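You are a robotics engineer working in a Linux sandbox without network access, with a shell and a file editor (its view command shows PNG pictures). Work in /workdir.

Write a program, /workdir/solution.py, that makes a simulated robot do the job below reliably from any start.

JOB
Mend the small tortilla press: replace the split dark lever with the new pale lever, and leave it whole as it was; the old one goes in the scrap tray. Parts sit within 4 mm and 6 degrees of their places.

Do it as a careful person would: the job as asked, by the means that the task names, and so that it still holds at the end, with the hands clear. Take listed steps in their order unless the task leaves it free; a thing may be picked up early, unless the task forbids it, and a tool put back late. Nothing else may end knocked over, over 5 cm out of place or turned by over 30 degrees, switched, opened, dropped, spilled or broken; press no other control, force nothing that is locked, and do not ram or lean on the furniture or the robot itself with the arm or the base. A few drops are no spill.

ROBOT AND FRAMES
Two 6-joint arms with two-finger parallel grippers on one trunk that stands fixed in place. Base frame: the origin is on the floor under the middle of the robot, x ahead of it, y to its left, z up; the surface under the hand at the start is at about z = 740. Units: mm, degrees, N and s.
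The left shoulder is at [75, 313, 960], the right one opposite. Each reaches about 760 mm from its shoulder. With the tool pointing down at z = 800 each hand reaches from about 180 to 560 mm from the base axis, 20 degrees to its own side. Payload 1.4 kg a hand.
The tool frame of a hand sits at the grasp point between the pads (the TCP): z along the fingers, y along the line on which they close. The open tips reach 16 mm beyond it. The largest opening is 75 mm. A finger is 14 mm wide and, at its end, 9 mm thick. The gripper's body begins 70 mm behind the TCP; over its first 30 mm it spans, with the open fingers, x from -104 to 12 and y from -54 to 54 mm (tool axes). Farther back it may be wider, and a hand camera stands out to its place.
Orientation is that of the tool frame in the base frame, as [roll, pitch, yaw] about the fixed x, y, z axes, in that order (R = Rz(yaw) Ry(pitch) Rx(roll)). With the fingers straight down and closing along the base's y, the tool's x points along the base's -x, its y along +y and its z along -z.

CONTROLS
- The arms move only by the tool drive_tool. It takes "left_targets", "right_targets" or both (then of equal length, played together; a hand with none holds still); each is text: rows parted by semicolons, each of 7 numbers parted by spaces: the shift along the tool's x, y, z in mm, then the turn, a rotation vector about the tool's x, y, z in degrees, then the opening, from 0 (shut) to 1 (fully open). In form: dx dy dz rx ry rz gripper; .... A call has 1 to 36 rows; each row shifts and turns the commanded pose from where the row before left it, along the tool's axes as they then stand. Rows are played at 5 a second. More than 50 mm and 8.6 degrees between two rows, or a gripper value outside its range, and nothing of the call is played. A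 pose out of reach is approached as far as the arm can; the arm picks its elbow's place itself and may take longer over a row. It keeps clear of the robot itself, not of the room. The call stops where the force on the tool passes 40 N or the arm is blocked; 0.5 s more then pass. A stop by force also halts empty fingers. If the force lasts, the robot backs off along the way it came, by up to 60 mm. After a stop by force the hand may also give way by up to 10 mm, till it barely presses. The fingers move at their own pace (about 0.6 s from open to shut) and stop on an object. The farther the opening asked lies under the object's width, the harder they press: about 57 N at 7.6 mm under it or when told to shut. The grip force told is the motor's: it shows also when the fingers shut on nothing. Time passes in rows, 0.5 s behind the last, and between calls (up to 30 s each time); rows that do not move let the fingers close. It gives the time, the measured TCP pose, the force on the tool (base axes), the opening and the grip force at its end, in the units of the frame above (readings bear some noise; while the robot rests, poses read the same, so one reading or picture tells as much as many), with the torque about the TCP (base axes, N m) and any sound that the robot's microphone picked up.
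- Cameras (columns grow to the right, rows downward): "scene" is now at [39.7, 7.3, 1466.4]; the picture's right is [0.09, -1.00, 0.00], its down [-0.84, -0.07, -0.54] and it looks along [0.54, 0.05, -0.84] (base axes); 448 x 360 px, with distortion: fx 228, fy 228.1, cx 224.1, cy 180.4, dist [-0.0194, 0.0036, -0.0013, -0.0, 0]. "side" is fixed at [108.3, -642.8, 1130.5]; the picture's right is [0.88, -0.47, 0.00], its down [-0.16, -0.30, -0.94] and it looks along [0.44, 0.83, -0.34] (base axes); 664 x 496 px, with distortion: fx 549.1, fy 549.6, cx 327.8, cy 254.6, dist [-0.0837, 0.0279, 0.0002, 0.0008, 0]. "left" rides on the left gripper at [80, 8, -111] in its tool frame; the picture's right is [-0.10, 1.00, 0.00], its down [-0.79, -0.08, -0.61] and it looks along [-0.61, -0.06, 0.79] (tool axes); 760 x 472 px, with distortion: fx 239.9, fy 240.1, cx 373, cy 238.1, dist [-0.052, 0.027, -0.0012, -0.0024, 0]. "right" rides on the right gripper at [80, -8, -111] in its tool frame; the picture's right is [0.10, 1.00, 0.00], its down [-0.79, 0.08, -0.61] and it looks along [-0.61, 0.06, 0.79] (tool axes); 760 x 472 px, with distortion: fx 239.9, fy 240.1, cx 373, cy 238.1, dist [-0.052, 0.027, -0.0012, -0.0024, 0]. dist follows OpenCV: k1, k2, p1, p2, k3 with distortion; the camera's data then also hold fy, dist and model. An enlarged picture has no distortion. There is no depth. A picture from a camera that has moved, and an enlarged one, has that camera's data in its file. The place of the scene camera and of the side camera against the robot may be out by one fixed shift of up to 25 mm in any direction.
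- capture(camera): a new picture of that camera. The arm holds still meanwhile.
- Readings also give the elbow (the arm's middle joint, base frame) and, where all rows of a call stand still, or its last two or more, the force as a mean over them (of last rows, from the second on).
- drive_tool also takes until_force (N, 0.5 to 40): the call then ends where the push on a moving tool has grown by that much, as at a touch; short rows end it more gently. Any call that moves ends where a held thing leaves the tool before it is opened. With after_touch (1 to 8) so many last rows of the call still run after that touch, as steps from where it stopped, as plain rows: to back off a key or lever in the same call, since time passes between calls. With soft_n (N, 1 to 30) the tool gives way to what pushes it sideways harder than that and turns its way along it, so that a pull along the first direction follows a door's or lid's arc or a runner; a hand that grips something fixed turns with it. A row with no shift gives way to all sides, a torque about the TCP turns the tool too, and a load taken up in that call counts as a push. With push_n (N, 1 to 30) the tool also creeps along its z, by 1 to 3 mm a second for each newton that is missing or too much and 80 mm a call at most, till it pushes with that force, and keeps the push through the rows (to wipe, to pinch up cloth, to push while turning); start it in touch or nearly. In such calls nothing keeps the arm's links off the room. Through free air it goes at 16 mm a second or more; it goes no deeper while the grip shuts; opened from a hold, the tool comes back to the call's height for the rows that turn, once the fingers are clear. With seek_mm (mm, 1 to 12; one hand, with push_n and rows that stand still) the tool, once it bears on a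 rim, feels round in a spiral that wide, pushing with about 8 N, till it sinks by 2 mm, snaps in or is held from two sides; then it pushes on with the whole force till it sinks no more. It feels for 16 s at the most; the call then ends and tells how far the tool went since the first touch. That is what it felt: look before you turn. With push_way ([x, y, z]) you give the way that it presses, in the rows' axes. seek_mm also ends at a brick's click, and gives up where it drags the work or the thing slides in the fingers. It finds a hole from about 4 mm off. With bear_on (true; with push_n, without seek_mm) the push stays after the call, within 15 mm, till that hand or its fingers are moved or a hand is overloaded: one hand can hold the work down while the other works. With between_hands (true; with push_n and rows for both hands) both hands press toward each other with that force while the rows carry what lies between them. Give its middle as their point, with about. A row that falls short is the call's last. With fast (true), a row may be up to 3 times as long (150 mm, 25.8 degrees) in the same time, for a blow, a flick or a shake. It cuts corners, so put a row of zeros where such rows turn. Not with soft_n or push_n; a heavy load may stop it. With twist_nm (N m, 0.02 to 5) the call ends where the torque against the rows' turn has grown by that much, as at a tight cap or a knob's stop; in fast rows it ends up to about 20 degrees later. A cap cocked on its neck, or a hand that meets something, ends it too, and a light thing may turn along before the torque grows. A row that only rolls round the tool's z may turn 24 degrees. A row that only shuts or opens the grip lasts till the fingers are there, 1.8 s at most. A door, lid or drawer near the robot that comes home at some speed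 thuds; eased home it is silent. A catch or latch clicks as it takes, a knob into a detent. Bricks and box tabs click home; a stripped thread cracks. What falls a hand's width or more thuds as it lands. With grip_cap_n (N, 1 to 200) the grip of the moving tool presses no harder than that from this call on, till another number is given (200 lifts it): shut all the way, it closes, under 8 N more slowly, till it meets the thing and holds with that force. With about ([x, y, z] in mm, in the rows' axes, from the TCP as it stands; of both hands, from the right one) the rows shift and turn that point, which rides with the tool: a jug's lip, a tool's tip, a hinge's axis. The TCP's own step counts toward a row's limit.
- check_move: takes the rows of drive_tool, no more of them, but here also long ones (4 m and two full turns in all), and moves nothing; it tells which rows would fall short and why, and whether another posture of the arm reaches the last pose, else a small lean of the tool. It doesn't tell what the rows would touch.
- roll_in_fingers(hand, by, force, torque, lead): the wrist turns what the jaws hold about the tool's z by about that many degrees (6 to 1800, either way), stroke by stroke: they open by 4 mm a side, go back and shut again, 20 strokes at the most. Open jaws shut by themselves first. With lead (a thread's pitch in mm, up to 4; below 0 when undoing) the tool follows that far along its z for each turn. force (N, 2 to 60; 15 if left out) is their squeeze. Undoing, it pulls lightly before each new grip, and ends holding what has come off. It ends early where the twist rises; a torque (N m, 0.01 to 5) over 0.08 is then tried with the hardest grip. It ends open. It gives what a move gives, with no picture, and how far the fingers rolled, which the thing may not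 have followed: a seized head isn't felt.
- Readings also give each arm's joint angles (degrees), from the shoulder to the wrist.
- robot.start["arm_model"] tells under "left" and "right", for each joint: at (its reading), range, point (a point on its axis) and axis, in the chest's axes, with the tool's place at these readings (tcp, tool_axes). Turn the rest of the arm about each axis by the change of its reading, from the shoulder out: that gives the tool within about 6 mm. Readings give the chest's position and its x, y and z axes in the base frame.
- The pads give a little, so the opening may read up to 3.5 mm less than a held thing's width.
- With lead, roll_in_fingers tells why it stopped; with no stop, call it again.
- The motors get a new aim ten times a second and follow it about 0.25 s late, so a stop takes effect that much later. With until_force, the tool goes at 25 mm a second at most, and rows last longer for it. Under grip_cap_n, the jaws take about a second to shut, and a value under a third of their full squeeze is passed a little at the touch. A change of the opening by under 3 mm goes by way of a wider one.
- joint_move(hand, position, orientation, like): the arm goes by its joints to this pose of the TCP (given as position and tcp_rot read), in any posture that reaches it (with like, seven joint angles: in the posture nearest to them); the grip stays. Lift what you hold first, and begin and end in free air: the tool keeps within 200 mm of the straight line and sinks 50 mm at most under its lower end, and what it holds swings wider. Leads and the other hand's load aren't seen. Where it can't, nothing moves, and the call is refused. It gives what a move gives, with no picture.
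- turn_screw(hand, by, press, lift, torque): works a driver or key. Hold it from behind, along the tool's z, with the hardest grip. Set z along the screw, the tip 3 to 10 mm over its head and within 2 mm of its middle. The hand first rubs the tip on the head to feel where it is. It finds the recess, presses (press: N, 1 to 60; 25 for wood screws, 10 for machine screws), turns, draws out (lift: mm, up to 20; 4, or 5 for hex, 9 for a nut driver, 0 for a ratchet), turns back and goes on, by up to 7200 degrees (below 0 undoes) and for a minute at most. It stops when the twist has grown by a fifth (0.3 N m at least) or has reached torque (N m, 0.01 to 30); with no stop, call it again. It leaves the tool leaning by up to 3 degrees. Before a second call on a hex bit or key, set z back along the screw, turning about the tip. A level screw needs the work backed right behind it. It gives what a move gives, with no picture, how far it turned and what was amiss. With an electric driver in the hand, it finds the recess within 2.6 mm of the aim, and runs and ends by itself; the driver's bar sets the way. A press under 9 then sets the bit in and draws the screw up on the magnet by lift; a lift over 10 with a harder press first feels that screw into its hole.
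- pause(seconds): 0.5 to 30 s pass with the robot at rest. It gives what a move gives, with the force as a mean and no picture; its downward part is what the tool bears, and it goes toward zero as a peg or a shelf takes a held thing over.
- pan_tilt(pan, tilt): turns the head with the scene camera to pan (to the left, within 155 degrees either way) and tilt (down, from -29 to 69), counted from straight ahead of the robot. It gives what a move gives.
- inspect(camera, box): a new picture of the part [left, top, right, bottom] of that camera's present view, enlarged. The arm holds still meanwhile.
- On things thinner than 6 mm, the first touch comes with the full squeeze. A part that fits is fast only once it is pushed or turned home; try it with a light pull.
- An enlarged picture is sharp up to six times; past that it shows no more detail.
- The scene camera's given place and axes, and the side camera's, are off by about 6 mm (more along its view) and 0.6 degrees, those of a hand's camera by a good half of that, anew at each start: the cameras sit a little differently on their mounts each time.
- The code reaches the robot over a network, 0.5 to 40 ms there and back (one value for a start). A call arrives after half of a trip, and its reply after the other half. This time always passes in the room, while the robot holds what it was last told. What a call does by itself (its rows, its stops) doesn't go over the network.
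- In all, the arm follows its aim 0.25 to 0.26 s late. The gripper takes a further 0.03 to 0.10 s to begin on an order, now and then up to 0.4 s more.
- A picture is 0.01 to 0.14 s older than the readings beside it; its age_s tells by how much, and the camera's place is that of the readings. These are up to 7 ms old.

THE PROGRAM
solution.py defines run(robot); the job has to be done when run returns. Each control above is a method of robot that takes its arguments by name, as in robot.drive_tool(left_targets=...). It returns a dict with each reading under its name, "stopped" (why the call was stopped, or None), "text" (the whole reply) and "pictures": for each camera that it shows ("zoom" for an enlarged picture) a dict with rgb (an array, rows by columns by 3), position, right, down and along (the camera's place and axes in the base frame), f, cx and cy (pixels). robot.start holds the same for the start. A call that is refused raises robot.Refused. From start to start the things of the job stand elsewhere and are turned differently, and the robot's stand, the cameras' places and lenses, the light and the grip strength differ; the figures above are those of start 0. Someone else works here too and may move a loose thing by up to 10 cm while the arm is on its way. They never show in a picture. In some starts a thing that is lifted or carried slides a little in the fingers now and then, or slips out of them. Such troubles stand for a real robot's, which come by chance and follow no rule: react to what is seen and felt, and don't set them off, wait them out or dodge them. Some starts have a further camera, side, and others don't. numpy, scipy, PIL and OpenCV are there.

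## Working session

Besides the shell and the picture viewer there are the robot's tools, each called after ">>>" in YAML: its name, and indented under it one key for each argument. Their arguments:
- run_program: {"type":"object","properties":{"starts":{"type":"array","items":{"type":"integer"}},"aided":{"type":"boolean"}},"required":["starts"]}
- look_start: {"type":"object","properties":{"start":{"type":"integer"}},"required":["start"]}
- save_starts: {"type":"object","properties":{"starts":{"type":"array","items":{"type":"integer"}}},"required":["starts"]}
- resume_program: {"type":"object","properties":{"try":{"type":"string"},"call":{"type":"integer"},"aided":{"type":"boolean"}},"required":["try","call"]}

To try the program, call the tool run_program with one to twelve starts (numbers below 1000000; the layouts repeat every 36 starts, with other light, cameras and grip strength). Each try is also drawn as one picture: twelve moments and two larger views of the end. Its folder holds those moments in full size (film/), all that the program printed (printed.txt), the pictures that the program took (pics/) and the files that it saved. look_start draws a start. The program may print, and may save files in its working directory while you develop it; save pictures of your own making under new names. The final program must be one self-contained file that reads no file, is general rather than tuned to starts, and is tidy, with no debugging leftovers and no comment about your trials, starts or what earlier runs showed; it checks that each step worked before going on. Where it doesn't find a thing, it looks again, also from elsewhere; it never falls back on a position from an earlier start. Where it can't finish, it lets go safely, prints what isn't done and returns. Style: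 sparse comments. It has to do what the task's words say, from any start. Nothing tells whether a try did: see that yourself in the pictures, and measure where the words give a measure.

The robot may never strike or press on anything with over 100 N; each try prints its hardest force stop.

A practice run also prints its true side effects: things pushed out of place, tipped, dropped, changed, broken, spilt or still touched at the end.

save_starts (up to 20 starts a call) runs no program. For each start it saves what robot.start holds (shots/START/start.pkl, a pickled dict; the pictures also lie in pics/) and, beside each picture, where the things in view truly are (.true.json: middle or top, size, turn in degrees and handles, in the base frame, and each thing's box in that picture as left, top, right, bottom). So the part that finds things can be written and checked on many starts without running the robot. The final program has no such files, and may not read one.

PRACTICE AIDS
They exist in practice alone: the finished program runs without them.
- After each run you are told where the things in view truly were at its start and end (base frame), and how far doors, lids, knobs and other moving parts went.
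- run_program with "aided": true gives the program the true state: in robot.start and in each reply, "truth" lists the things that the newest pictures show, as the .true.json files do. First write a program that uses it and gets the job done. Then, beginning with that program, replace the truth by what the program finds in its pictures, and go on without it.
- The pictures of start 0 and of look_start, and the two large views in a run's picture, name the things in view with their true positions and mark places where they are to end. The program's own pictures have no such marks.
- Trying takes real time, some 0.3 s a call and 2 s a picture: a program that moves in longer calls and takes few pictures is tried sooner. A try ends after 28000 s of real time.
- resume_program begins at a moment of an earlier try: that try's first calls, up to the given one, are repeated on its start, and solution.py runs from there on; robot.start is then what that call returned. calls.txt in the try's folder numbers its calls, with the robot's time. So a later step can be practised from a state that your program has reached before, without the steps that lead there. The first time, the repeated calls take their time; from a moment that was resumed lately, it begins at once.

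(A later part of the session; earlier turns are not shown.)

View /tmp/m.png

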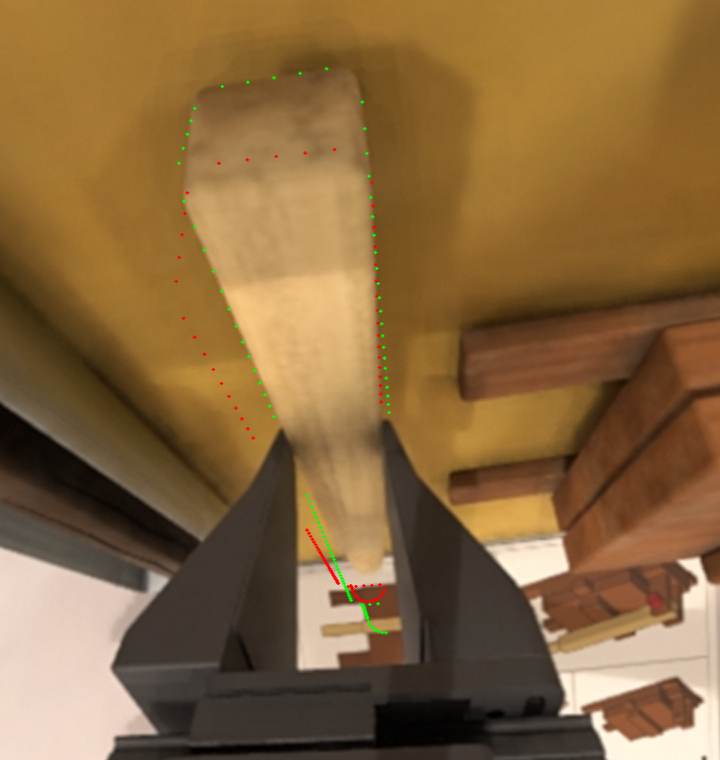

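```bash
cd /workdir/dev; ls; wc -l geo.py kin.py shapes.py vision.py arm.py room.py plan.py job.py dbg.py; cat mk.sh
```

```text
arm.py
arm0.py
ba.py
bak027
bak035
bak038
bak044
build.py
dbg.py
e1.py
e10.py
e11.py
e12.py
e13.py
e14.py
e2.py
e3.py
e4.py
e5.py
e6.py
e7.py
e8.py
e9.py
ed.py
final044.py
fing.py
fing2.py
geo.py
job.py
kin.py
kin0.py
kin1.py
lg.py
mk.sh
model0.py
mont.py
plan.py
pv.py
room.py
rv.py
shapes.py
sides.py
sm.py
t1.py
t10.py
t11.py
t12.py
t13.py
t14.py
t15.py
t16.py
t17.py
t18.py
t19.py
t2.py
t20.py
t21.py
t22.py
t23.py
t24.py
t25.py
t26.py
t27.py
t28.py
t29.py
t3.py
t30.py
t31.py
t32.py
t33.py
t34.py
t35.py
t36.py
t37.py
t38.py
t39.py
t4.py
t40.py
t41.py
t42.py
t43.py
t44.py
t45.py
t46.py
t47.py
t48.py
t49.py
t5.py
t50.py
t6.py
t7.py
t8.py
t9.py
truth.py
vis0.py
vision.py
vw.py
   57 geo.py
   43 kin.py
  125 shapes.py
  288 vision.py
  207 arm.py
  172 room.py
  211 plan.py
  543 job.py
  114 dbg.py
 1760 total
cd /workdir/dev; python3 build.py geo.py kin.py shapes.py vision.py arm.py room.py plan.py job.py $@ && cd .. && python3 -c "import solution"
```

```bash
cd /workdir/dev; cat job.py
```

```text
from plan import *


# ---------------------------------------------------------------- the job

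KNOB_GRIPS = np.array([grip((0, -58 - 1.5 * i, 7 + 1.6 * i), 90, 45 - 5 * i) for i in range(4)])
KNOB = np.array([0.0, -45.5, 0.0])
LID_GRIP = grip((112, -112, -36), 90, 40)
CHEEK_HOLE = np.array([0.0, -24.0, 0.0])
DRAWN = 56.4
CLEAR = 54.3
LOOSE = 58.8
HOME = 2.5
TRAY_CORNERS = np.array([[x, y, 35] for x in (-180, 180) for y in (-40, 40)])


def resting_pin(out):
    """The pin's pose on the press when it is left that far out and sags in its hole."""
    sag = np.interp(out, [0, 25, 45, 54, 60], [0, 1.5, 4, 6.2, 8])
    return about(X, sag, CHEEK_HOLE) @ frame(-Y * out - CHEEK_HOLE)


class Job:
    def __init__(self, robot):
        self.left, self.right = self.arms = Arm(robot, "left"), Arm(robot, "right")
        self.left.other, self.right.other = self.right, self.left
        self.room = Room(robot)
        self.calibrated, self.pulled, self.checked = set(), False, False

    # ---- getting about

    def travel(self, arm, goal):
        arm.swing(route(self.room, arm, goal))

    def rise(self, arm, up):
        arm.glide(vantage(self.room, arm, arm.pose, 0, up), step=7)

    def let_go(self, arm):
        if arm.opening < arm.width:
            arm.fingers(min(arm.width + 10, OPEN))
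        arm.fingers(gape(self.room, arm.pose))
        self.rise(arm, 40)

    def park(self, arm):
        side = 1 if arm is self.left else -1
        rest = grip((250, side * 480, 980), side * 43, 20)
        if arm.miss(rest) > 50:
            self.travel(arm, rest)

    # ---- seeing

    def glance(self):
        """A view from a hand held high over the table, from another place after each setback."""
        tries = self.room.setbacks
        arm = self.arms[tries % 2]
        spot = BASE[arm.hand] * [0, 0.2, 1] + [300 + tries % 3 * 90, 0, 50]
        self.travel(arm, vantage(self.room, arm, grip(spot, 0, 20), 0, 20))
        view = arm.look()
        self.park(arm)
        return view

    def survey(self):
        for arm in self.arms:
            self.park(arm)
        before = self.room.at.get("press")
        self.room.survey(self.glance)
        if before is not None and norm((self.room.at["press"] - before)[:3, 3]) > 25:
            self.calibrated.clear()
        for arm in (self.right, self.left):
            if arm not in self.calibrated:
                self.calibrate(arm)

    def calibrate(self, arm):
        """Matches the arm's readings to the room by a look at the press."""
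        room = self.room
        self.park(arm.other)
        arm.bias, arm.shift = np.zeros(6), np.zeros(3)
        middle = apply(room.at["press"], [110, 0, 0])
        for swerve, back in ((0, 70), (-30, 90), (30, 50)):
            spot = grip(middle, heading(middle - BASE[arm.hand]) + swerve, 12)
            reachable = [b for b in range(back, 300, 15) if arm.leeway(frame(Z * 80 + b * inward(arm, spot)) @ spot) > 15]
            self.travel(arm, frame(Z * 80 + reachable[0] * inward(arm, spot)) @ spot)
            arm.relax()
            arm.learn_mount()
            view = arm.look()
            fits = []
            for tilt in grid(0, 0, 0, (4, 4), (4, 4), 0)[[4, 1, 3, 5, 7]]:
                T = nudge(room.at["press"], PRESS.middle, tilt)
                for offsets, count in ((grid((60, 4), (60, 4), 0, 0, 0, (9, 3)), 5), (grid((8, 2), (8, 2), 0, 0, 0, 0), 2)):
                    T, share = locate(view, "press", T, offsets, [20, 20, 20, 5, 5, 5], {"old": T, "pin": T}, count)
                fits.append((T, share))
                if share > 0.72:
                    break
            T, share = max(fits, key=lambda fit: fit[1])
            if share > 0.62:
                arm.learn_pose(room.at["press"] @ inv(T) @ arm.pose)
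                self.calibrated.add(arm)
                arm.origin = (arm.pose - arm.read)[:3, 3]
                room.at["robot"] = frame(np.mean([known.origin for known in self.calibrated], 0))
                return
        raise Trouble(f"the {arm.hand} hand doesn't see the press")

    def in_sight(self, arm):
        return {**self.room.things(), **({arm.load: arm.pose @ arm.hold} if arm.load else {})}

    def see_load(self, arm, view):
        """Measures how the lever lies in the fingers. Tells whether the picture showed it."""
        if not 22 < arm.width < 32:
            raise Trouble(f"the {WORDS[arm.load]} has left the fingers")
        held, tool = arm.pose @ arm.hold, inv(arm.hold)
        T, share = locate(view, arm.load, held, grid((30, 2), 0, (4, 4), 0, (12, 3), 0), [15, 1, 3, 1, 8, 1],
                          self.room.things(), centre=tool[:3, 3])
        slid = (inv(T) @ arm.pose - tool)[0, 3]
        if share > 0.5:
            arm.hold = inv(arm.pose) @ T @ frame(X * slid * (not shows_end(tool) and abs(slid) < 11))
        return share > 0.5

    def see(self, arm, name, view=None):
        """Finds a thing again from the hand. Tells how far off it was."""
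        room, view = self.room, view or arm.look()
        if arm.load:
            self.see_load(arm, view)
        before = room.at[name]
        tilt = 2 if name == "press" else 6 if apply(before, LEVER_SPINE)[:, 2].max() > HEIGHT[name] + 12 else 1
        offsets = grid((72, 3) if BODIES[name] is LEVER else (24, 2), (15, 3), (7, 7), 0, 0, (3, 1.5))
        T, share = locate(view, name, before, offsets, [12, 12, 8, tilt, tilt, 3], self.in_sight(arm), 3)
        likeness = share + colour_match(view, name, T[None])[0]
        if share < 0.5 or likeness < (0.78 if share > 0.56 else 1.2) or share < 0.75 and not room.ends_agree(view, name, T):
            room.refuted.append((name, before))
            raise Trouble(f"the {WORDS[name]} isn't where it was")
        if name == "press":
            flat = about(Z, heading(T[:, 0]), (*T[:2, 3], HEIGHT[name]))
            arm.learn_pose(flat @ inv(T) @ arm.pose)
            view.pose, T = arm.pose @ arm.mount, flat
        room.move(name, T)
        marks = [ORIGIN, X * 100]
        return np.linalg.norm(apply(T, marks) - apply(before, marks), axis=1).max()

    def see_pin(self, view):
        room = self.room
        T, share = locate(view, "pin", room.at["pin"], grid(0, (63, 1.5), 0, 0, 0, 0), [0.7, 8, 0.3, 1, 0, 3],
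                          room.things(), centre=apply(inv(room.on_press("pin")), CHEEK_HOLE))
        if share < 0.38 or view.odds_at("pin", apply(T, [KNOB]))[0] < 0.5:
            raise Trouble("the pin isn't to be seen in its hole")
        room.at["pin"] = T
        room.at["pin"] = room.at["press"] @ resting_pin(self.pin_out())

    def see_slot(self, arm, view):
        """Measures the press and the lever in its slot."""
        room = self.room
        moved = self.see(arm, "press", view)
        for name in filter(room.in_slot, ("old", "new")):
            T, share = locate(view, name, room.at[name], grid((14, 1), 0, 0, 0, 0, (4, 2)), [5, 1.5, 1, 0.5, 1, 1.5],
                              room.things(), centre=ORIGIN)
            if share < 0.45:
                del room.at[name]
                raise Trouble(f"the {WORDS[name]} isn't between the cheeks")
            room.at[name] = T
        return moved

    # ---- the press

    def too_far(self):
        room = self.room
        return room.in_slot("old") and room.at["press"][0, 3] > 500 and seating_costs(room, self.left, "old").min() > 4.5

    def pull_closer(self):
        """Slides the press a little toward the robot by the grip of its lid."""
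        arm, room = self.left, self.room
        self.park(arm.other)
        arm.opening = AJAR
        self.travel(arm, frame(Z * 40) @ room.at["press"] @ LID_GRIP)
        arm.relax()
        if self.see(arm, "press") > 15:
            return
        arm.glide(room.at["press"] @ LID_GRIP, step=6)
        arm.settle(room.at["press"] @ LID_GRIP, 1.5)
        arm.fingers(0, grip_cap_n=200)
        if not 22 < arm.width < 30:
            raise Trouble("the fingers missed the lid's grip")
        self.pulled, held = True, inv(arm.pose) @ room.at["press"]
        goal = frame(-33 * room.at["press"][:3, 1]) @ arm.pose
        arm.glide(goal, step=3)
        arm.settle(goal, 4, 3)
        room.move("press", arm.pose @ held)
        self.let_go(arm)
        self.see(arm, "press")

    # ---- the pin

    def pin_out(self):
        return apply(inv(self.room.on_press("pin")), CHEEK_HOLE)[1] - CHEEK_HOLE[1]

    def check_pivot(self):
        """Measures from above how far the pin is out and where the lever lies between the cheeks."""
        arm, room = self.left, self.room
        self.park(arm.other)
        arm.opening = AJAR
        for _ in range(3):
            out = self.pin_out()
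            above = pivot_viewpoint(room, arm, out)
            if arm.miss(above) > 12:
                self.travel(arm, above)
                arm.relax()
            view = arm.look()
            moved = self.see_slot(arm, view)
            self.see_pin(view)
            if moved < 20 and abs(self.pin_out() - out) < 4:
                break
        if room.in_slot("new"):
            room.on_side = self.pin_out() > 24 and hole_on_top(view, room.at["new"])
        self.checked = True

    def at_knob(self):
        return self.room.at["press"] @ frame(apply(self.room.on_press("pin"), KNOB) - KNOB)

    def grasp_knob(self):
        arm, room = self.left, self.room
        tools = np.array([self.at_knob(), *room.at["press"] @ frame([ORIGIN, -Y * DRAWN])])[:, None] @ KNOB_GRIPS
        room_left = np.minimum(arm.leeway(tools), clearance(room, arm, tools, arm.balls(), ("press", "pin", "old", "new")))
        sight = past_trunk(arm, tools[0], apply(room.at["press"], [[0, 0, -50], [0, 0, -90]])).sum(1)
        hold = KNOB_GRIPS[room.varied(np.minimum(room_left.min(0), 14) + 3 * sight, 0.5).argmax()]
        self.travel(arm, frame(Z * 30) @ self.at_knob() @ hold)
        arm.relax()
        if self.see(arm, "press") > 15:
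            raise Trouble("the press was moved")
        arm.glide(self.at_knob() @ hold, step=6)
        for _ in range(3):
            for _ in range(3):
                arm.settle(self.at_knob() @ hold)
                self.see(arm, "press")
                if arm.miss(self.at_knob() @ hold) < 1.7:
                    break
            arm.fingers(0, grip_cap_n=22)
            if 20 < arm.width < 26:
                return hold
            hold = frame((0, -1.5, 1.5) if arm.width > 26 else (0, 2, -1.5)) @ hold
            arm.fingers(AJAR)
        raise Trouble("the fingers missed the pin's knob")

    def slide_pin(self, stops):
        """Takes the knob and moves it along the hole, stop by stop. Where the tip catches, it is aimed a little aside."""
        arm, room = self.left, self.room
        self.checked = False
        hold = self.grasp_knob()
        level = frame(KNOB, (inv(room.on_press("pin")) @ hold)[:3, :3])
        knob = apply(inv(arm.pose) @ room.at["pin"], KNOB) * [1, 0, 1]
        aims = [ORIGIN, 2.5 * X, -2.5 * X, 2 * Z, -2 * Z]

        def move(out, within, tries):
            goal = room.at["press"] @ nudge(frame(), CHEEK_HOLE, np.r_[0, 0, -0.3, aims[0]]) @ frame(-Y * out) @ level @ frame(-knob)
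            arm.glide(goal, step=2.5)
            arm.settle(goal, within, tries)
            room.at["pin"] = room.at["press"] @ frame(Y * (apply(inv(room.at["press"]) @ arm.pose, knob) - KNOB)[1])
            if self.dragged(arm):
                raise Trouble("the pin takes the press along")
            return arm.miss(goal) < 5

        for out in stops:
            while not (move(out, 0.7, 12) if out == DRAWN else move(out, 1.5, 3)):
                del aims[0]
                if not aims or out > self.pin_out():
                    raise Trouble("the pin sticks")
                move(min(self.pin_out() + 3, DRAWN), 1.5, 3)
        room.at["pin"] = room.at["press"] @ resting_pin(self.pin_out())
        self.let_go(arm)

    def dragged(self, arm):
        press = self.room.at["press"]
        T, share = locate(arm.look(), "press", press, grid((6, 2), (20, 2), 0, 0, 0, (4, 2)), [4, 8, 3, 1, 1, 3],
                          self.room.things())
        return share > 0.56 and norm(T[:3, 3] - press[:3, 3]) > 5

    def draw_pin(self):
        self.slide_pin([out for out in (14, 34) if out > self.pin_out() + 5] + [DRAWN])

    def drive_pin(self):
        """Pushes the pin into the far cheek and then, with a fresh grip on the knob, home."""
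        out = self.pin_out()
        self.slide_pin([out] + [stop for stop in ((42, 30, 20, 12) if out > 24 else (10, -2)) if stop < out - 4])

    # ---- the levers

    def lever_seated(self):
        room = self.room
        return room.in_slot("new") and not room.on_side and abs(room.on_press("new")[0, 3]) < (1.3 if self.pin_out() > 24 else 3)

    def see_lever(self, arm, name):
        return self.see_slot(arm, arm.look()) if self.room.in_slot(name) else self.see(arm, name)

    def grasp(self, arm, name, hold):
        room = self.room
        self.park(arm.other)
        arm.opening = gape(room, room.at[name] @ hold)
        self.travel(arm, viewpoint(room, arm, room.at[name] @ hold, apply(room.at[name], LEVER_ENDS)))
        arm.relax()
        if self.see_lever(arm, name) > 30:
            return False
        arm.opening = gape(room, room.at[name] @ hold)
        self.travel(arm, frame(Z * 32) @ room.at[name] @ hold)
        arm.relax()
        from_above = room.at[name]
        if self.see_lever(arm, name) > 15:
            return False
        if not shows_end(hold):
            room.at[name] = room.at[name] @ frame(X * (inv(room.at[name]) @ from_above)[0, 3])
        goal = room.at[name] @ hold
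        arm.settle(frame(Z * 30) @ goal, (arm.opening - 28) / 4, 5)
        arm.glide(goal, step=7)
        if arm.miss(goal) < 13:
            arm.settle(goal, 0.9 if room.in_slot(name) else 1.5)
        if arm.miss(goal) > 7:
            room.balked.append(goal[:3, 3])
            raise Trouble(f"the hand doesn't get to the {WORDS[name]}")
        arm.fingers(0, grip_cap_n=200)
        if not 21 < arm.width < 30:
            raise Trouble(f"the fingers missed the {WORDS[name]}")
        seen = inv(room.at.pop(name)) @ arm.pose
        arm.load = name
        arm.hold = inv(grip(seen[:3, 3] * [1, 0, 1], 180 * (hold[0, 0] > 0), np.degrees(np.arccos(-seen[2, 2]))))
        return True

    def release(self, arm):
        room, name = self.room, arm.load
        room.at[name], arm.load = arm.pose @ arm.hold, None
        if room.in_slot(name):
            room.at[name] = room.at["press"] @ frame(room.on_press(name)[:3, 3] * [1, 0.5, 0])
            self.checked = False
        self.let_go(arm)

    def lift(self, arm):
        """Lifts the lever till its end is clear of the cheeks, or else puts it back."""
        press = self.room.at["press"]
        if LID_HANDLE.distance(apply(inv(press) @ arm.pose @ arm.hold, LEVER_SPINE) + Z * 40).min() < 18:
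            arm.glide(frame(Z * 3 - 38 * press[:3, 1]) @ arm.pose, step=4)
        low, hold = arm.pose, arm.hold
        arm.glide(frame(Z * 40) @ low, step=5)
        if arm.miss(frame(Z * 40) @ low) > 10:
            arm.settle(frame(Z * 40) @ low, 7, 4)
        if not self.see_load(arm, arm.look()) or (arm.pose @ arm.hold - low @ hold)[2, 3] < 22:
            name, arm.hold = arm.load, hold
            arm.glide(low, step=5)
            self.release(arm)
            raise Trouble(f"the {WORDS[name]} doesn't come up")

    def lay(self, arm, place):
        self.travel(arm, frame(Z * 40) @ place @ inv(arm.hold))
        self.see_load(arm, arm.look())
        goal = frame(Z * 1.5) @ place @ inv(arm.hold)
        arm.glide(frame(Z * 30) @ goal, goal, step=7)
        arm.settle(goal, 2.5, 3)
        name = arm.load
        self.release(arm)
        self.room.at[name] = place

    def set_down(self, arm):
        room = self.room
        places, cramped = free_places(room, arm.load)
        tools = places @ inv(arm.hold)
        gap = clearance(room, arm, tools, gripper_balls(SNUG), ("table",))
        cost = (cramped + np.maximum(16 - gap, 0) + np.maximum(20 - arm.leeway(tools), 0)
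                + np.abs(np.nan_to_num(arm.joints_for(tools)) - arm.q).max(1) / 30)
        self.lay(arm, places[cost.argmin()])

    def hand_over(self, giver, place):
        """Turns a lever upright: the other hand takes it in the air by its other two faces and lays it down."""
        room, name, taker = self.room, giver.load, giver.other
        self.travel(giver, leaned(giver, place) @ inv(giver.hold))
        giver.relax()
        self.see_load(giver, giver.look())
        room.at[name] = giver.pose @ giver.hold @ inv(leaned(giver, place)) @ leaned(taker, place)
        apart = (np.abs(GRIPS[:, 0, 3] - inv(giver.hold)[0, 3]) > 75) & ~ONLY_DRAGS
        hold = GRIPS[np.where(apart, meeting_costs(room, taker, place[None])[0], np.inf).argmin()]
        taker.opening = AJAR + 10
        self.travel(taker, room.at[name] @ hold @ BACKED)
        taker.relax()
        with suppress(Trouble):
            self.see(taker, name)
        goal = room.at.pop(name) @ hold
        taker.glide(goal, step=6)
        taker.settle(goal, 2, 4)
        taker.fingers(0, grip_cap_n=200)
        empty = taker
        if 22 < taker.width < 32:
            taker.load, taker.hold, giver.load, empty, room.on_side = name, inv(hold), None, giver, False
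        empty.fingers(AJAR)
        empty.glide(empty.pose @ BACKED, step=6)
        self.park(empty)
        if room.on_side:
            raise Trouble(f"the {taker.hand} hand missed the {WORDS[name]}")
        self.set_down(taker)

    def drag(self, arm, place):
        goal = frame(Z * 2) @ place @ inv(arm.hold)
        arm.glide(frame(Z * 3) @ arm.pose, goal, step=4)
        self.release(arm)

    def scrap(self, arm, place):
        room = self.room
        within = inv(room.at["tray"]) @ place
        for _ in range(3):
            self.travel(arm, viewpoint(room, arm, room.at["tray"] @ within @ inv(arm.hold), apply(room.at["tray"], TRAY_CORNERS)))
            if self.see(arm, "tray") < 25:
                break
        self.lay(arm, room.at["tray"] @ within)

    def bring(self, arm, place, within):
        """Brings the held lever to a pose on the press, by sight."""
        room = self.room
        for _ in range(4):
            arm.settle(room.at["press"] @ place @ inv(arm.hold), 0.8 * min(within), 8)
            moved = self.see(arm, "press")
            off = np.abs(inv(room.at["press"]) @ arm.pose @ arm.hold - place)[:3, 3]
            if moved > 7 or off.max() > 14:
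                raise Trouble("something is in the lever's way")
            if (off < within).all():
                break

    def seat(self, arm):
        """Slides the lever in between the cheeks: askew, one corner first, then across and straight."""
        room = self.room

        def tool(place):
            return room.at["press"] @ place @ inv(arm.hold)

        side = max(open_sides(room), key=lambda s: arm.leeway(tool(slot_mouth(s))))
        for _ in range(3):
            self.travel(arm, vantage(room, arm, tool(slot_mouth(side)), 25, 50))
            arm.relax()
            if self.see(arm, "press") < 15:
                break
        arm.glide(tool(frame((6, 0, 25)) @ slot_mouth(side)), tool(slot_mouth(side)), step=5)
        for deeper in (-1, -5, 2.5):
            self.bring(arm, slot_mouth(side), [2, 2, 3])
            corner_in = tool(at_slot(17 + deeper, -4 * side, 3, 16 * side))
            arm.glide(corner_in, step=3)
            arm.settle(corner_in, 1.2, 4)
            arm.glide(*(tool(at_slot(x + deeper, y * side, 3, yaw * side))
                        for x, y, yaw in ((17, 3.5, 16), (12, 3, 9), (4, 1.5, 5))), step=1.5)
            self.see(arm, "press")
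            x, y, _ = apply(inv(room.at["press"]) @ arm.pose @ arm.hold, -16 * X)
            if x < 12.5 + min(deeper, 0) and abs(y) < 2.6:
                break
            arm.glide(tool(slot_mouth(side)), step=4)
        else:
            raise Trouble("the lever doesn't go between the cheeks")
        arm.glide(tool(at_slot(-5, 0, 2)), tool(frame(Z)), step=3)
        self.bring(arm, frame(Z), [0.8, 1.8, 2.5])
        self.release(arm)

    def align(self):
        """Slides the lever along the slot till its hole is in line with the pin."""
        room = self.room
        shift = frame(-room.at["press"][:3, 0] * room.on_press("new")[0, 3])
        costs = np.array([grip_costs(room, arm, "new", room.at["new"][None])[0] for arm in self.arms])
        a, g = np.unravel_index(costs.argmin(), costs.shape)
        arm = self.arms[a]
        if self.grasp(arm, "new", GRIPS[g]):
            arm.relax()
            goal = shift @ arm.pose
            arm.glide(goal, step=2)
            arm.settle(goal, 0.6)
            self.release(arm)

    def move_lever(self, name):
        arm, hold, place, kind = plan_move(self.room, self.arms, name)
        if not self.grasp(arm, name, hold):
            return
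        if kind == "drag":
            return self.drag(arm, place)
        self.lift(arm)
        if kind == "relay":
            self.lay(arm, place)
        elif kind == "turn":
            self.hand_over(arm, place)
        elif kind == "scrap":
            self.scrap(arm, place)
        else:
            self.seat(arm)

    # ---- the whole

    def left_to_do(self):
        states = {"the dark lever isn't seen in the scrap tray": self.room.in_tray("old"),
                  "the pale lever isn't seen in its place": self.checked and self.lever_seated(),
                  "the pin isn't seen to be home": self.checked and self.pin_out() <= HOME}
        return [words for words, done in states.items() if not done]

    def step(self):
        room = self.room
        if not self.pulled and self.too_far():
            self.pull_closer()
        elif not self.checked:
            self.check_pivot()
        elif self.lever_seated() and room.in_tray("old"):
            self.drive_pin()
        elif not CLEAR < self.pin_out() < LOOSE and not self.lever_seated():
            self.draw_pin()
        elif room.in_slot("new") and not room.on_side and not self.lever_seated():
            self.align()
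        else:
            scrapped, room.fallen = room.in_tray("old") and not room.fallen, False
            self.move_lever("new" if scrapped else "old")

    def recover(self):
        """Empties the hands without dropping anything."""
        for arm in sorted(self.arms, key=lambda arm: arm.load is not None):
            with suppress(Trouble):
                arm.relax()
            if arm.load and not 22 < arm.width < 32:
                self.room.fallen, arm.load = arm.load == "old", None
            if arm.load:
                self.park(arm.other)
                self.rise(arm, 50)
                self.set_down(arm)
            elif arm.opening == 0 or arm.pose[2, 3] < HEIGHT["press"] + 60:
                self.let_go(arm)

    def work(self):
        """Steps on till a fresh look shows the job done. After a setback it looks at everything anew."""
        room, unsure = self.room, True
        for _ in range(80):
            try:
                if unsure:
                    self.recover()
                    self.survey()
                    if not self.left_to_do():
                        return print("Done: the pale lever is pinned in the press and the dark one lies in the scrap tray.")
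                self.step()
                unsure = not self.left_to_do()
            except (Trouble, room.robot.Refused) as trouble:
                print(f"Setback: {trouble}.")
                room.setbacks, unsure, self.checked = room.setbacks + 1, True, False
                if room.setbacks > 11:
                    break
        for action in (self.recover, self.recover, self.survey):
            with suppress(Trouble, room.robot.Refused):
                action()
        print("Not done:", "; ".join(self.left_to_do()) + ".")


def run(robot):
    Job(robot).work()
```

```bash
cd /workdir/dev; cat plan.py room.py
```

```text
from room import *


# ---------------------------------------------------------------- planning

def lever_grips():
    """Tool poses in the lever's frame, and what each costs."""
    poses, costs = [], []
    for x in (5, 62, 80, 120, 160, 190, 262):
        for toward in (0, 180):
            for pitch in (0, 10, 17, 24, 30, 35, 40, 45) if 60 < x < 170 else (0, 15, 30):
                T = grip((x, 0, 8), toward, pitch)
                if LEVER.distance(apply(T, [84, 0, -117])) > 29:
                    poses.append(T)
                    costs.append(abs(x - BALANCE) / 50 + abs(pitch - 20) / 40 + max(pitch - 30, 0) / 8)
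    return np.array(poses), np.array(costs)


GRIPS, GRIP_COST = lever_grips()
ONLY_DRAGS = np.abs(GRIPS[:, 0, 3] - BALANCE) > 60
SEATING_COST = np.where(GRIPS[:, 0, 3] > 70, 7, 0.8 * (GRIPS[:, 0, 0] > 0))
BACKED = frame(-Z * 55)


def shows_end(hold):
    """Whether this grip has the lever's end below the camera, so that a picture tells its place lengthwise."""
    return hold[0, 0] < 0 and hold[0, 3] < 85


def clearance(room, arm, poses, balls, without=()):
    return np.minimum(room.clearance(poses, balls, without), arm.trunk_gap(poses))


def gape(room, T):
    """The widest opening for which the fingers have room at T."""
    widths = np.linspace(AJAR, SNUG, 5)
    gaps = np.array([room.clearance(T, gripper_balls(width), ("old", "new", "pin", "table")) for width in widths])
    return widths[np.argmax(gaps >= min(6, gaps[-1] - 0.5))]


def grip_costs(room, arm, name, places):
    """For each place of the lever and each grip, how awkward it is; infinite where it can't be done."""
    tools = places[:, None] @ GRIPS
    leeway = np.minimum(arm.leeway(tools), arm.leeway(frame(Z * 40) @ tools) + 4)
    gap = np.zeros(leeway.shape)
    gap[leeway > 3] = clearance(room, arm, tools[leeway > 3], gripper_balls(SNUG), (name, "table"))
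    cost = (GRIP_COST + np.maximum(22 - leeway, 0) ** 2 / 60 + np.maximum(16 - gap, 0) ** 2 / 100
            + 2 * np.maximum(7 - leeway, 0) + np.maximum(5 - gap, 0))
    return np.where((leeway > 3) & (gap > -1), cost, np.inf)


def free_places(room, name):
    """Places on the table where the lever could be laid, and how cramped each is."""
    spots = REGION[::3, ::4].reshape(-1, 3) + Z * 14
    spots = spots[(room.inside_table(spots) > 30) & (room.clearance(frame(spots), np.zeros((1, 4)), (name, "table")) > 26)]
    places = (about(Z, np.arange(0, 360, 10.0), spots[:, None]) @ frame(-X * BALANCE)).reshape(-1, 4, 4)
    support = room.inside_table(spread(places, LEVER_SPINE[[2, 10]])).min(1)
    places, support = places[support > 16], support[support > 16]
    column = np.vstack([LEVER_BALLS + [0, 0, up, -1] for up in (0, 42, 84)])
    gap = room.clearance(places, column, (name, "table"))
    cramped = np.maximum(45 - gap, 0) ** 2 / 250 + np.maximum(45 - support, 0) ** 2 / 300
    return places[gap > 12], cramped[gap > 12]


def at_slot(x, y, z, yaw=0.0):
    """The lever's pose on the press, by the middle of its square end."""
    return about(Z, yaw, (x, y, z)) @ frame(X * 16)


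def slot_mouth(side):
    return at_slot(29, -4 * side, 3, 16 * side)


def open_sides(room):
    """The sides to which the lever's handle has room to swing on its way into the slot."""
    mouths = room.at["press"] @ [slot_mouth(-1), slot_mouth(1)]
    gaps = room.clearance(mouths, LEVER_BALLS, ("press", "pin", "old", "new", "table"))
    return np.array([-1, 1])[gaps >= min(20, gaps.max())]


def seating_costs(room, arm, name):
    costs = grip_costs(room, arm, name, room.at["press"] @ [frame(), *map(slot_mouth, open_sides(room))])
    return np.maximum(costs[:1], costs[1:].min(0)) + SEATING_COST


def leaned(arm, places):
    """Poses of a lever that lies between the hands, rolled by 45 degrees toward that hand."""
    return places @ about(X, -45 * np.sign(BASE[arm.hand][1] * places[..., 0, 0]))


def meeting_costs(room, arm, places):
    backed = arm.leeway(leaned(arm, places)[:, None] @ GRIPS @ BACKED)
    return grip_costs(room, arm, "new", leaned(arm, places)) + np.maximum(15 - backed, 0)


def destination(room, arms, name):
    """Where the lever may end, and what each arm's grips cost there."""
    if name == "old":
        goals = room.at["tray"] @ about(Z, [0, 180], Z * 18) @ frame(-LEVER.middle)
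        costs = [grip_costs(room, arm, name, goals) for arm in arms]
    elif room.on_side:
        spots = grid((60, 30), (80, 40), (30, 30), 0, 0, (30, 15)) + [400, 0, 920, 0, 0, 0]
        goals = room.at["robot"] @ about(Z, spots[:, 5] + [[0], [180]], spots[:, :3]).reshape(-1, 4, 4) @ frame(-X * BALANCE)
        goals = goals[room.clearance(goals, LEVER_BALLS, (name,)) > 40]
        overhang = np.maximum(-room.inside_table(spread(goals, LEVER_SPINE)).min(1, keepdims=True), 0)
        own = np.array([meeting_costs(room, arm, goals) for arm in arms]) + overhang / 30
        costs = own + np.stack([own[::-1, :, (np.abs(GRIPS[:, 0, 3] - x) > 90) & ~ONLY_DRAGS].min(2, initial=np.inf)
                                for x in GRIPS[:, 0, 3]], 2)
    else:
        goals, costs = room.at["press"][None], [seating_costs(room, arm, name) for arm in arms]
    return goals, np.where(ONLY_DRAGS, np.inf, costs)


def plan_move(room, arms, name):
    """The arm, grip and place for the lever's next move: to a goal, or to where a new grip can take it on."""
    take = np.array([grip_costs(room, arm, name, room.at[name][None]) for arm in arms])
    for spot in room.balked:
        take += 3 * (np.linalg.norm((room.at[name] @ GRIPS)[:, :3, 3] - spot, axis=1) < 25)
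    goals, give = destination(room, arms, name)
    cost, places = take + give, goals
    if cost.min() > 5:
        stops, cramped = free_places(room, name)
        there = np.array([grip_costs(room, arm, name, stops) for arm in arms])
        onward = (there + give.min(1, keepdims=True)).min((0, 2))
        freed = np.minimum(onward, there[..., ~ONLY_DRAGS].min((0, 2)) + give.min() + 4)
        way = np.linalg.norm(spread(stops, LEVER_SPINE) - apply(room.at[name], LEVER_SPINE), axis=2).mean(1)
        later = np.where(ONLY_DRAGS, np.where(way < 70, freed + 4, np.inf)[:, None], onward[:, None])
        cost = np.concatenate([cost, take + there + later + (cramped + way / 300 + 2)[:, None]], 1)
        places = np.concatenate([goals, stops])
    if not np.isfinite(cost.min()):
        raise Trouble(f"no way found to move the {WORDS[name]}")
    a, p, g = np.unravel_index(room.varied(cost, 0.25).argmin(), cost.shape)
    last = "scrap" if name == "old" else "turn" if room.on_side else "seat"
    return arms[a], GRIPS[g], places[p], last if p < len(goals) else "drag" if ONLY_DRAGS[g] else "relay"


def inward(arm, T):
    return unit((BASE[arm.hand] - T[:3, 3]) * [1, 1, 0])


def vantage(room, arm, T, back, up):
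    """The reachable, clear pose nearest to T drawn back toward its camera's side and raised."""
    changes = grid((60, 20), (60, 20), (45, 15), 0, 0, 0)[:, :3]
    changes = changes[(changes[:, 1] >= 0) & (changes[:, 2] >= -0.35 * up)]
    poses = frame((changes + [back, 0, up]) @ [unit(T[:3, 0] * [1, 1, 0]), inward(arm, T), Z]) @ T
    cost = (np.linalg.norm(changes * [1, 1.5, 1], axis=1) + 30 * np.maximum(6 - arm.leeway(poses), 0)
            + 20 * np.maximum(12 - clearance(room, arm, poses, arm.balls()), 0))
    return poses[cost.argmin()]


def past_trunk(arm, poses, marks):
    """For each pose of the hand and each mark, whether the robot's own trunk leaves the camera's view free."""
    eyes = (poses @ arm.mount)[:, None, :3, 3]
    rays, ledge = marks - eyes, ROBOT_EDGE + arm.origin - eyes
    return (ledge[..., 0] < -10) | (ledge[..., 0] * rays[..., 2] > ledge[..., 2] * (rays[..., 0] - 15))


def blur(arm, poses, marks):
    """For each pose of the hand and each mark, how far off and how flat the camera sees it."""
    cameras = poses @ arm.mount
    rays = marks - cameras[:, None, :3, 3]
    right, down = np.moveaxis(unit(rays @ cameras[:, :3, :3])[..., :2], -1, 0)
    seen = (np.abs(right) < 0.72) & (down > -0.55) & (down < np.where(np.abs(right) > 0.5, 0.1, -0.12))
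    return np.where(seen & past_trunk(arm, poses, marks), (rays ** 2).sum(2) / np.maximum(-rays[..., 2], 1), 1200)


def easiest(room, arm, poses, cost):
    return poses[np.argmin(room.varied(cost, 12) + 40 * np.maximum(8 - arm.leeway(poses), 0)
                           + 30 * np.maximum(16 - clearance(room, arm, poses, arm.balls()), 0))]


def viewpoint(room, arm, T, marks):
    """A pose above T from which the hand's camera looks steeply down on one of the marks."""
    changes = grid((160, 40), (80, 40), (35, 35), 0, (15, 15), (60, 30))
    way = unit(T[:3, 0] * [1, 1, 0])
    places = T[:3, 3] + (changes[:, :3] + Z * 90) @ [way, np.cross(Z, way), Z]
    poses = about(Z, changes[:, 5], places) @ frame(ORIGIN, T[:3, :3]) @ about(Y, changes[:, 4])
    return easiest(room, arm, poses, 0.25 * blur(arm, poses, marks).min(1) + 0.7 * np.abs(changes[:, 3:]).sum(1)
                   + 0.5 * np.linalg.norm(places - T[:3, 3], axis=1))


def pivot_viewpoint(room, arm, out):
    """A pose from which the hand's camera looks down on the lever's end and on the pin, that far out."""
    changes = grid((60, 20), (20, 20), (20, 20), (15, 15), (30, 15), (75, 15))
    cameras = changes[:, :3] + [-45, -25 - 0.6 * out, 173]
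    poses = (room.at["press"] @ about(Z, changes[:, 5], cameras) @ grip(ORIGIN, 0)
             @ frame(ORIGIN, turn(changes[:, 3:] * [1, 1, 0])) @ frame(-arm.mount[:3, 3]))
    marks = apply(room.at["press"], [[-16, 0, 14], [0, -50 - out, 0]])
    return easiest(room, arm, poses, blur(arm, poses, marks).max(1) / 3 + np.abs(changes) @ [0.6, 1, 0.8, 1.5, 1, 0.4])


def route(room, arm, goal):
    """Joint positions to pass so that the gripper and its load keep clear of things, and the load over the table."""
    def detours(T):
        q = arm.joints_for(frame([up * Z + back * inward(arm, T) for up in (0, 30, 70, 120) for back in (0, 50, 120)]) @ T)
        return q[((q > LOW + 1) & (q < HIGH - 1)).all(1)]

    end = arm.joints_for(goal)
    if np.isnan(end).any():
        raise Trouble(f"a place is out of the {arm.hand} hand's reach")
    ways = np.array([[arm.q, a, b, end] for a in [arm.q, *detours(arm.pose)] for b in [end, *detours(goal)]])
    samples = np.concatenate([np.linspace(ways[:, i], ways[:, i + 1], n, axis=1) for i, n in enumerate((6, 22, 6))], 1)
    poses = arm.pose_at(samples)
    gaps = clearance(room, arm, poses, arm.balls())
    risk = np.maximum(28 - gaps, 0) ** 2 / 40 + 100 * (gaps < 2)
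    if arm.load:
        risk += np.maximum(45 - room.inside_table(poses[..., :3, 3]), 0) ** 2 / 500
    best = (np.abs(np.diff(samples, axis=1) * JOINT_PACE).max(2) * (1 + risk[:, 1:])).sum(1).argmin()
    if gaps[best].min() < min(2, gaps[best, 0] - 1, gaps[best, -1] - 1):
        raise Trouble(f"no clear way for the {arm.hand} hand")
    return ways[best, 1:]
from arm import *


# ---------------------------------------------------------------- the room

WORDS = {"press": "press", "tray": "scrap tray", "old": "dark lever", "new": "pale lever", "pin": "pin"}
HEIGHT = {"press": TABLE + PIVOT_HEIGHT, "tray": TABLE, "old": TABLE + 14, "new": TABLE + 14}
REGION = np.stack(np.meshgrid(np.arange(150.0, 800, 5), np.arange(-460.0, 440, 5), [TABLE], indexing="ij"), -1)[:, :, 0]
PIN_BERTH = 8.0
UNDERSIDE = np.array([[[x, y, 0] for y in (-7, 7)] for x in np.arange(-9.0, 282, 5)])


def levelled(name, T, height, eye):
    """The pose laid level with its middle at that height on the same line of sight."""
    middle = BODIES[name].middle
    ray = apply(T, middle) - eye
    return about(Z, heading(T[:, 0]), eye + ray * (height - eye[2]) / ray[2]) @ frame(-middle)


class Room:
    """Where things are, as last seen."""

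    def __init__(self, robot):
        self.robot = robot
        self.at = {"robot": frame(), "table": frame()}
        robot.pan_tilt(pan=0, tilt=60)
        self.lens = self.table_colour = self.top = None
        self.setbacks, self.refuted, self.balked = 0, [], []
        self.on_side = self.fallen = False

    def varied(self, cost, by):
        """Stirs up costs after setbacks, so that the next try goes another way."""
        return cost + by * min(self.setbacks, 4) * np.random.default_rng(self.setbacks).random(cost.shape)

    def things(self):
        return {name: T for name, T in self.at.items() if name in WORDS}

    def clearance(self, poses, balls, without=()):
        return np.min([BODIES[name].gap(inv(T) @ poses, balls) - PIN_BERTH * (name == "pin")
                       for name, T in self.at.items() if name not in without], 0)

    def inside_table(self, points):
        """How far each point is within the table's edge."""
        inward = unit(np.roll(self.top, -1, 0) - self.top)[:, ::-1] * [-1, 1]
        return ((points[..., None, :2] - self.top) * inward).sum(-1).min(-1)

    def on_press(self, name):
        return inv(self.at["press"]) @ self.at[name]

    def in_slot(self, name):
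        return name in self.at and bool((np.abs(self.on_press(name)[:3, 3]) < [25, 8, 12]).all())

    def in_tray(self, name):
        if not {name, "tray"} <= self.at.keys():
            return False
        ends = apply(inv(self.at["tray"]) @ self.at[name], LEVER_SPINE[[0, -1]])
        return bool((np.abs(ends) < [178, 50, 32]).all())

    def move(self, name, T):
        if name == "press" and name in self.at:
            for rider in ["pin"] + [lever for lever in ("old", "new") if self.in_slot(lever)]:
                self.at[rider] = T @ self.on_press(rider)
        self.at[name] = T

    def look(self, points, margin):
        if self.lens is None:
            self.lens = self.robot.capture(camera="scene")["pictures"]["scene"]
        box = Lens(self.lens, camera_pose(self.lens)).box(points, margin)
        picture = self.robot.inspect(camera="scene", box=box)["pictures"]["zoom"]
        if self.table_colour is None:
            self.table_colour = table_colour(picture)
        view = View(picture, camera_pose(picture), self.table_colour)
        if self.top is None:
            self.find_table(view)
        view.hide([[x, y, TABLE] for x in (0, self.top[:, 0].min()) for y in (-700, 700)])
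        view.confine("old", np.insert(self.top, 2, TABLE, 1))  # the floor is as dark as that lever
        return view

    def find_table(self, view):
        bare = cv2.morphologyEx(np.uint8(view.odds_at("table", REGION) > 0.6), cv2.MORPH_OPEN, np.ones((3, 3))) > 0
        wide = bare.sum(1) > 44
        if not wide.any():
            raise Trouble("the table isn't to be seen")
        bare[:wide.argmax()] = False
        self.top = cv2.convexHull(REGION[bare][:, :2].astype(np.float32))[:, 0].astype(float)
        white = (view.odds_at("leaflet", REGION) > 0.7) & (self.inside_table(REGION) > 15)
        white = cv2.morphologyEx(np.uint8(white), cv2.MORPH_OPEN, np.ones((1, 25))) > 0
        foot = REGION[white.argmax(0), np.arange(white.shape[1]), :2][white.any(0)]
        if len(foot) > 30:
            dx, dy, x, y = cv2.fitLine(foot.astype(np.float32), cv2.DIST_L1, 0, 0.01, 0.01)[:, 0]
            middle = (foot[0, 1] + foot[-1, 1]) / 2
            self.at["leaflet"] = (about(Z, -np.degrees(np.arctan(dx / dy)), (x + (middle - y) * dx / dy, middle, TABLE))
                                  @ about(Y, 25))

    def rest(self, name, poses):
        """Lets a lever down from level poses till it bears on the table or on what stands there."""
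        if BODIES[name] is not LEVER:
            return poses
        points = spread(poses, UNDERSIDE.reshape(-1, 3))
        floor = np.full(points.shape[:2], TABLE)
        on_pale = name == "old" and self.at["new"][2, 3] < HEIGHT["new"] + 5
        for support in ["press", "tray"] + ["new"] * int(on_pale):
            x, y, _ = apply(inv(self.at[support]), points).transpose(2, 0, 1)
            for box in (box for box in BODIES[support].shapes if box is not LID_HANDLE):
                over = (x > box.lo[0] - 1) & (x < box.hi[0] + 1) & (y > box.lo[1] - 1) & (y < box.hi[1] + 1)
                floor = np.maximum(floor, over * (box.hi[2] + self.at[support][2, 3]))
        floor, dips = floor.reshape(len(poses), -1, 2).max(2), np.arange(-30, 31, 1.5)
        heights = np.array([(floor + slope * (UNDERSIDE[:, 0, 0] - BALANCE)).max(1) for slope in np.tan(np.radians(dips))])
        lift = heights.min(0) + 14 - poses[:, 2, 3]
        return poses @ about(Y, dips[heights.argmin(0)], X * BALANCE + np.outer(lift, Z)) @ frame(-X * BALANCE)

    def fit(self, view, name, guess):
        """A thing's pose near a guess, and the shares of its contour and its colour that agree with the picture."""
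        middle = BODIES[name].middle
        others = {"old": guess, "pin": guess} if name == "press" else {"press": self.at["press"]}
        T, share = locate(view, name, guess, grid((24, 3), (9, 3), 0, 0, 0, (4, 2)), [15, 15, 10, 0.5, 0.5, 4], others, 1)
        height = apply(guess, middle)[2] if BODIES[name] is LEVER else HEIGHT[name] + middle[2]
        rested = self.rest(name, levelled(name, T, height, view.pose[:3, 3])[None])[0]
        afloat = max(abs(apply(rested, middle)[2] - height) - 6, 0)
        return rested, share - afloat / 100, colour_match(view, name, T[None], 0.7)[0]

    def ends_agree(self, view, name, T):
        """Whether a lever's colour stops where its ends should be, as far as the picture tells."""
        for end in (-16, 287) if BODIES[name] is LEVER else ():
            strip = grid((34, 1), (5, 5), 0, 0, 0, 0)[:, :3] + [end, 0, -14]
            covered, points = LEVER.hides(apply(inv(T), view.pose[:3, 3]), strip), apply(T, strip)
            seen = view.shows(view.project(points)) & (self.inside_table(points) > 10)
            on, off = (view.odds_at(name, points)[seen & part] for part in (covered, ~covered))
            if min(len(on), len(off)) > 30 and view.scale(points.mean(0)) > 0.9 and on.mean() - off.mean() < 0.15:
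                return False
        return True

    def hunt(self, view, name, guesses=()):
        """Looks for a thing anywhere on the table. A lever may also lie on things."""
        middle = BODIES[name].middle
        spots = REGION[::2, ::2].reshape(-1, 3) + Z * (HEIGHT[name] + middle[2] - TABLE)
        spots = spots[self.inside_table(spots) > 0]
        lever = BODIES[name] is LEVER
        guesses, fits = [*guesses, *(self.at[known] for known in [name] + ["press"] * lever if known in self.at)], []
        for up in (0, 40, 78) if lever else (0,):
            guesses += list(search(view, name, spots + Z * up, self.rest, 6))
            fits += [self.fit(view, name, guess) for guess in guesses[len(fits):]]
            T, share, match = max(fits, key=lambda fit: fit[1] + fit[2] - 0.1 * self.times_refuted(name, fit[0]))
            if share + match > 1.2 and T[2, 3] < HEIGHT[name] + 10:
                break
        if share < 0.4 or match < 0.35:
            raise Trouble(f"the {WORDS[name]} isn't to be seen")
        return T

    def times_refuted(self, name, T):
        return sum(norm(apply(T, LEVER_ENDS) - apply(wrong, LEVER_ENDS)) < 25 for thing, wrong in self.refuted if thing == name)

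    def find(self, view, name, glance):
        """Hunts in the head's view, and for a lever once more close up. Failing that, in a glance from elsewhere."""
        try:
            T = self.hunt(view, name)
            if BODIES[name] is LEVER:
                T = self.hunt(self.look(apply(T, LEVER_ENDS), 70), name, nudge(T, LEVER.middle, grid(0, 0, 0, 0, 0, (180, 180))[1:]))
            return T
        except Trouble:
            return self.hunt(glance(), name)

    def survey(self, glance):
        view = self.look(REGION[[0, 0, -1, -1], [0, -1, 0, -1]] + X * 10, 0)
        self.move("press", self.find(view, "press", glance))
        if "pin" not in self.at:
            self.at["pin"] = self.at["old"] = self.at["press"]
        for name in ("tray", "new", "old"):
            if not self.in_slot(name):
                self.at[name] = self.find(view, name, glance)
        if not self.in_slot("new"):
            self.on_side = hole_on_top(self.look(apply(self.at["new"], [ORIGIN]), 60), self.at["new"])
```

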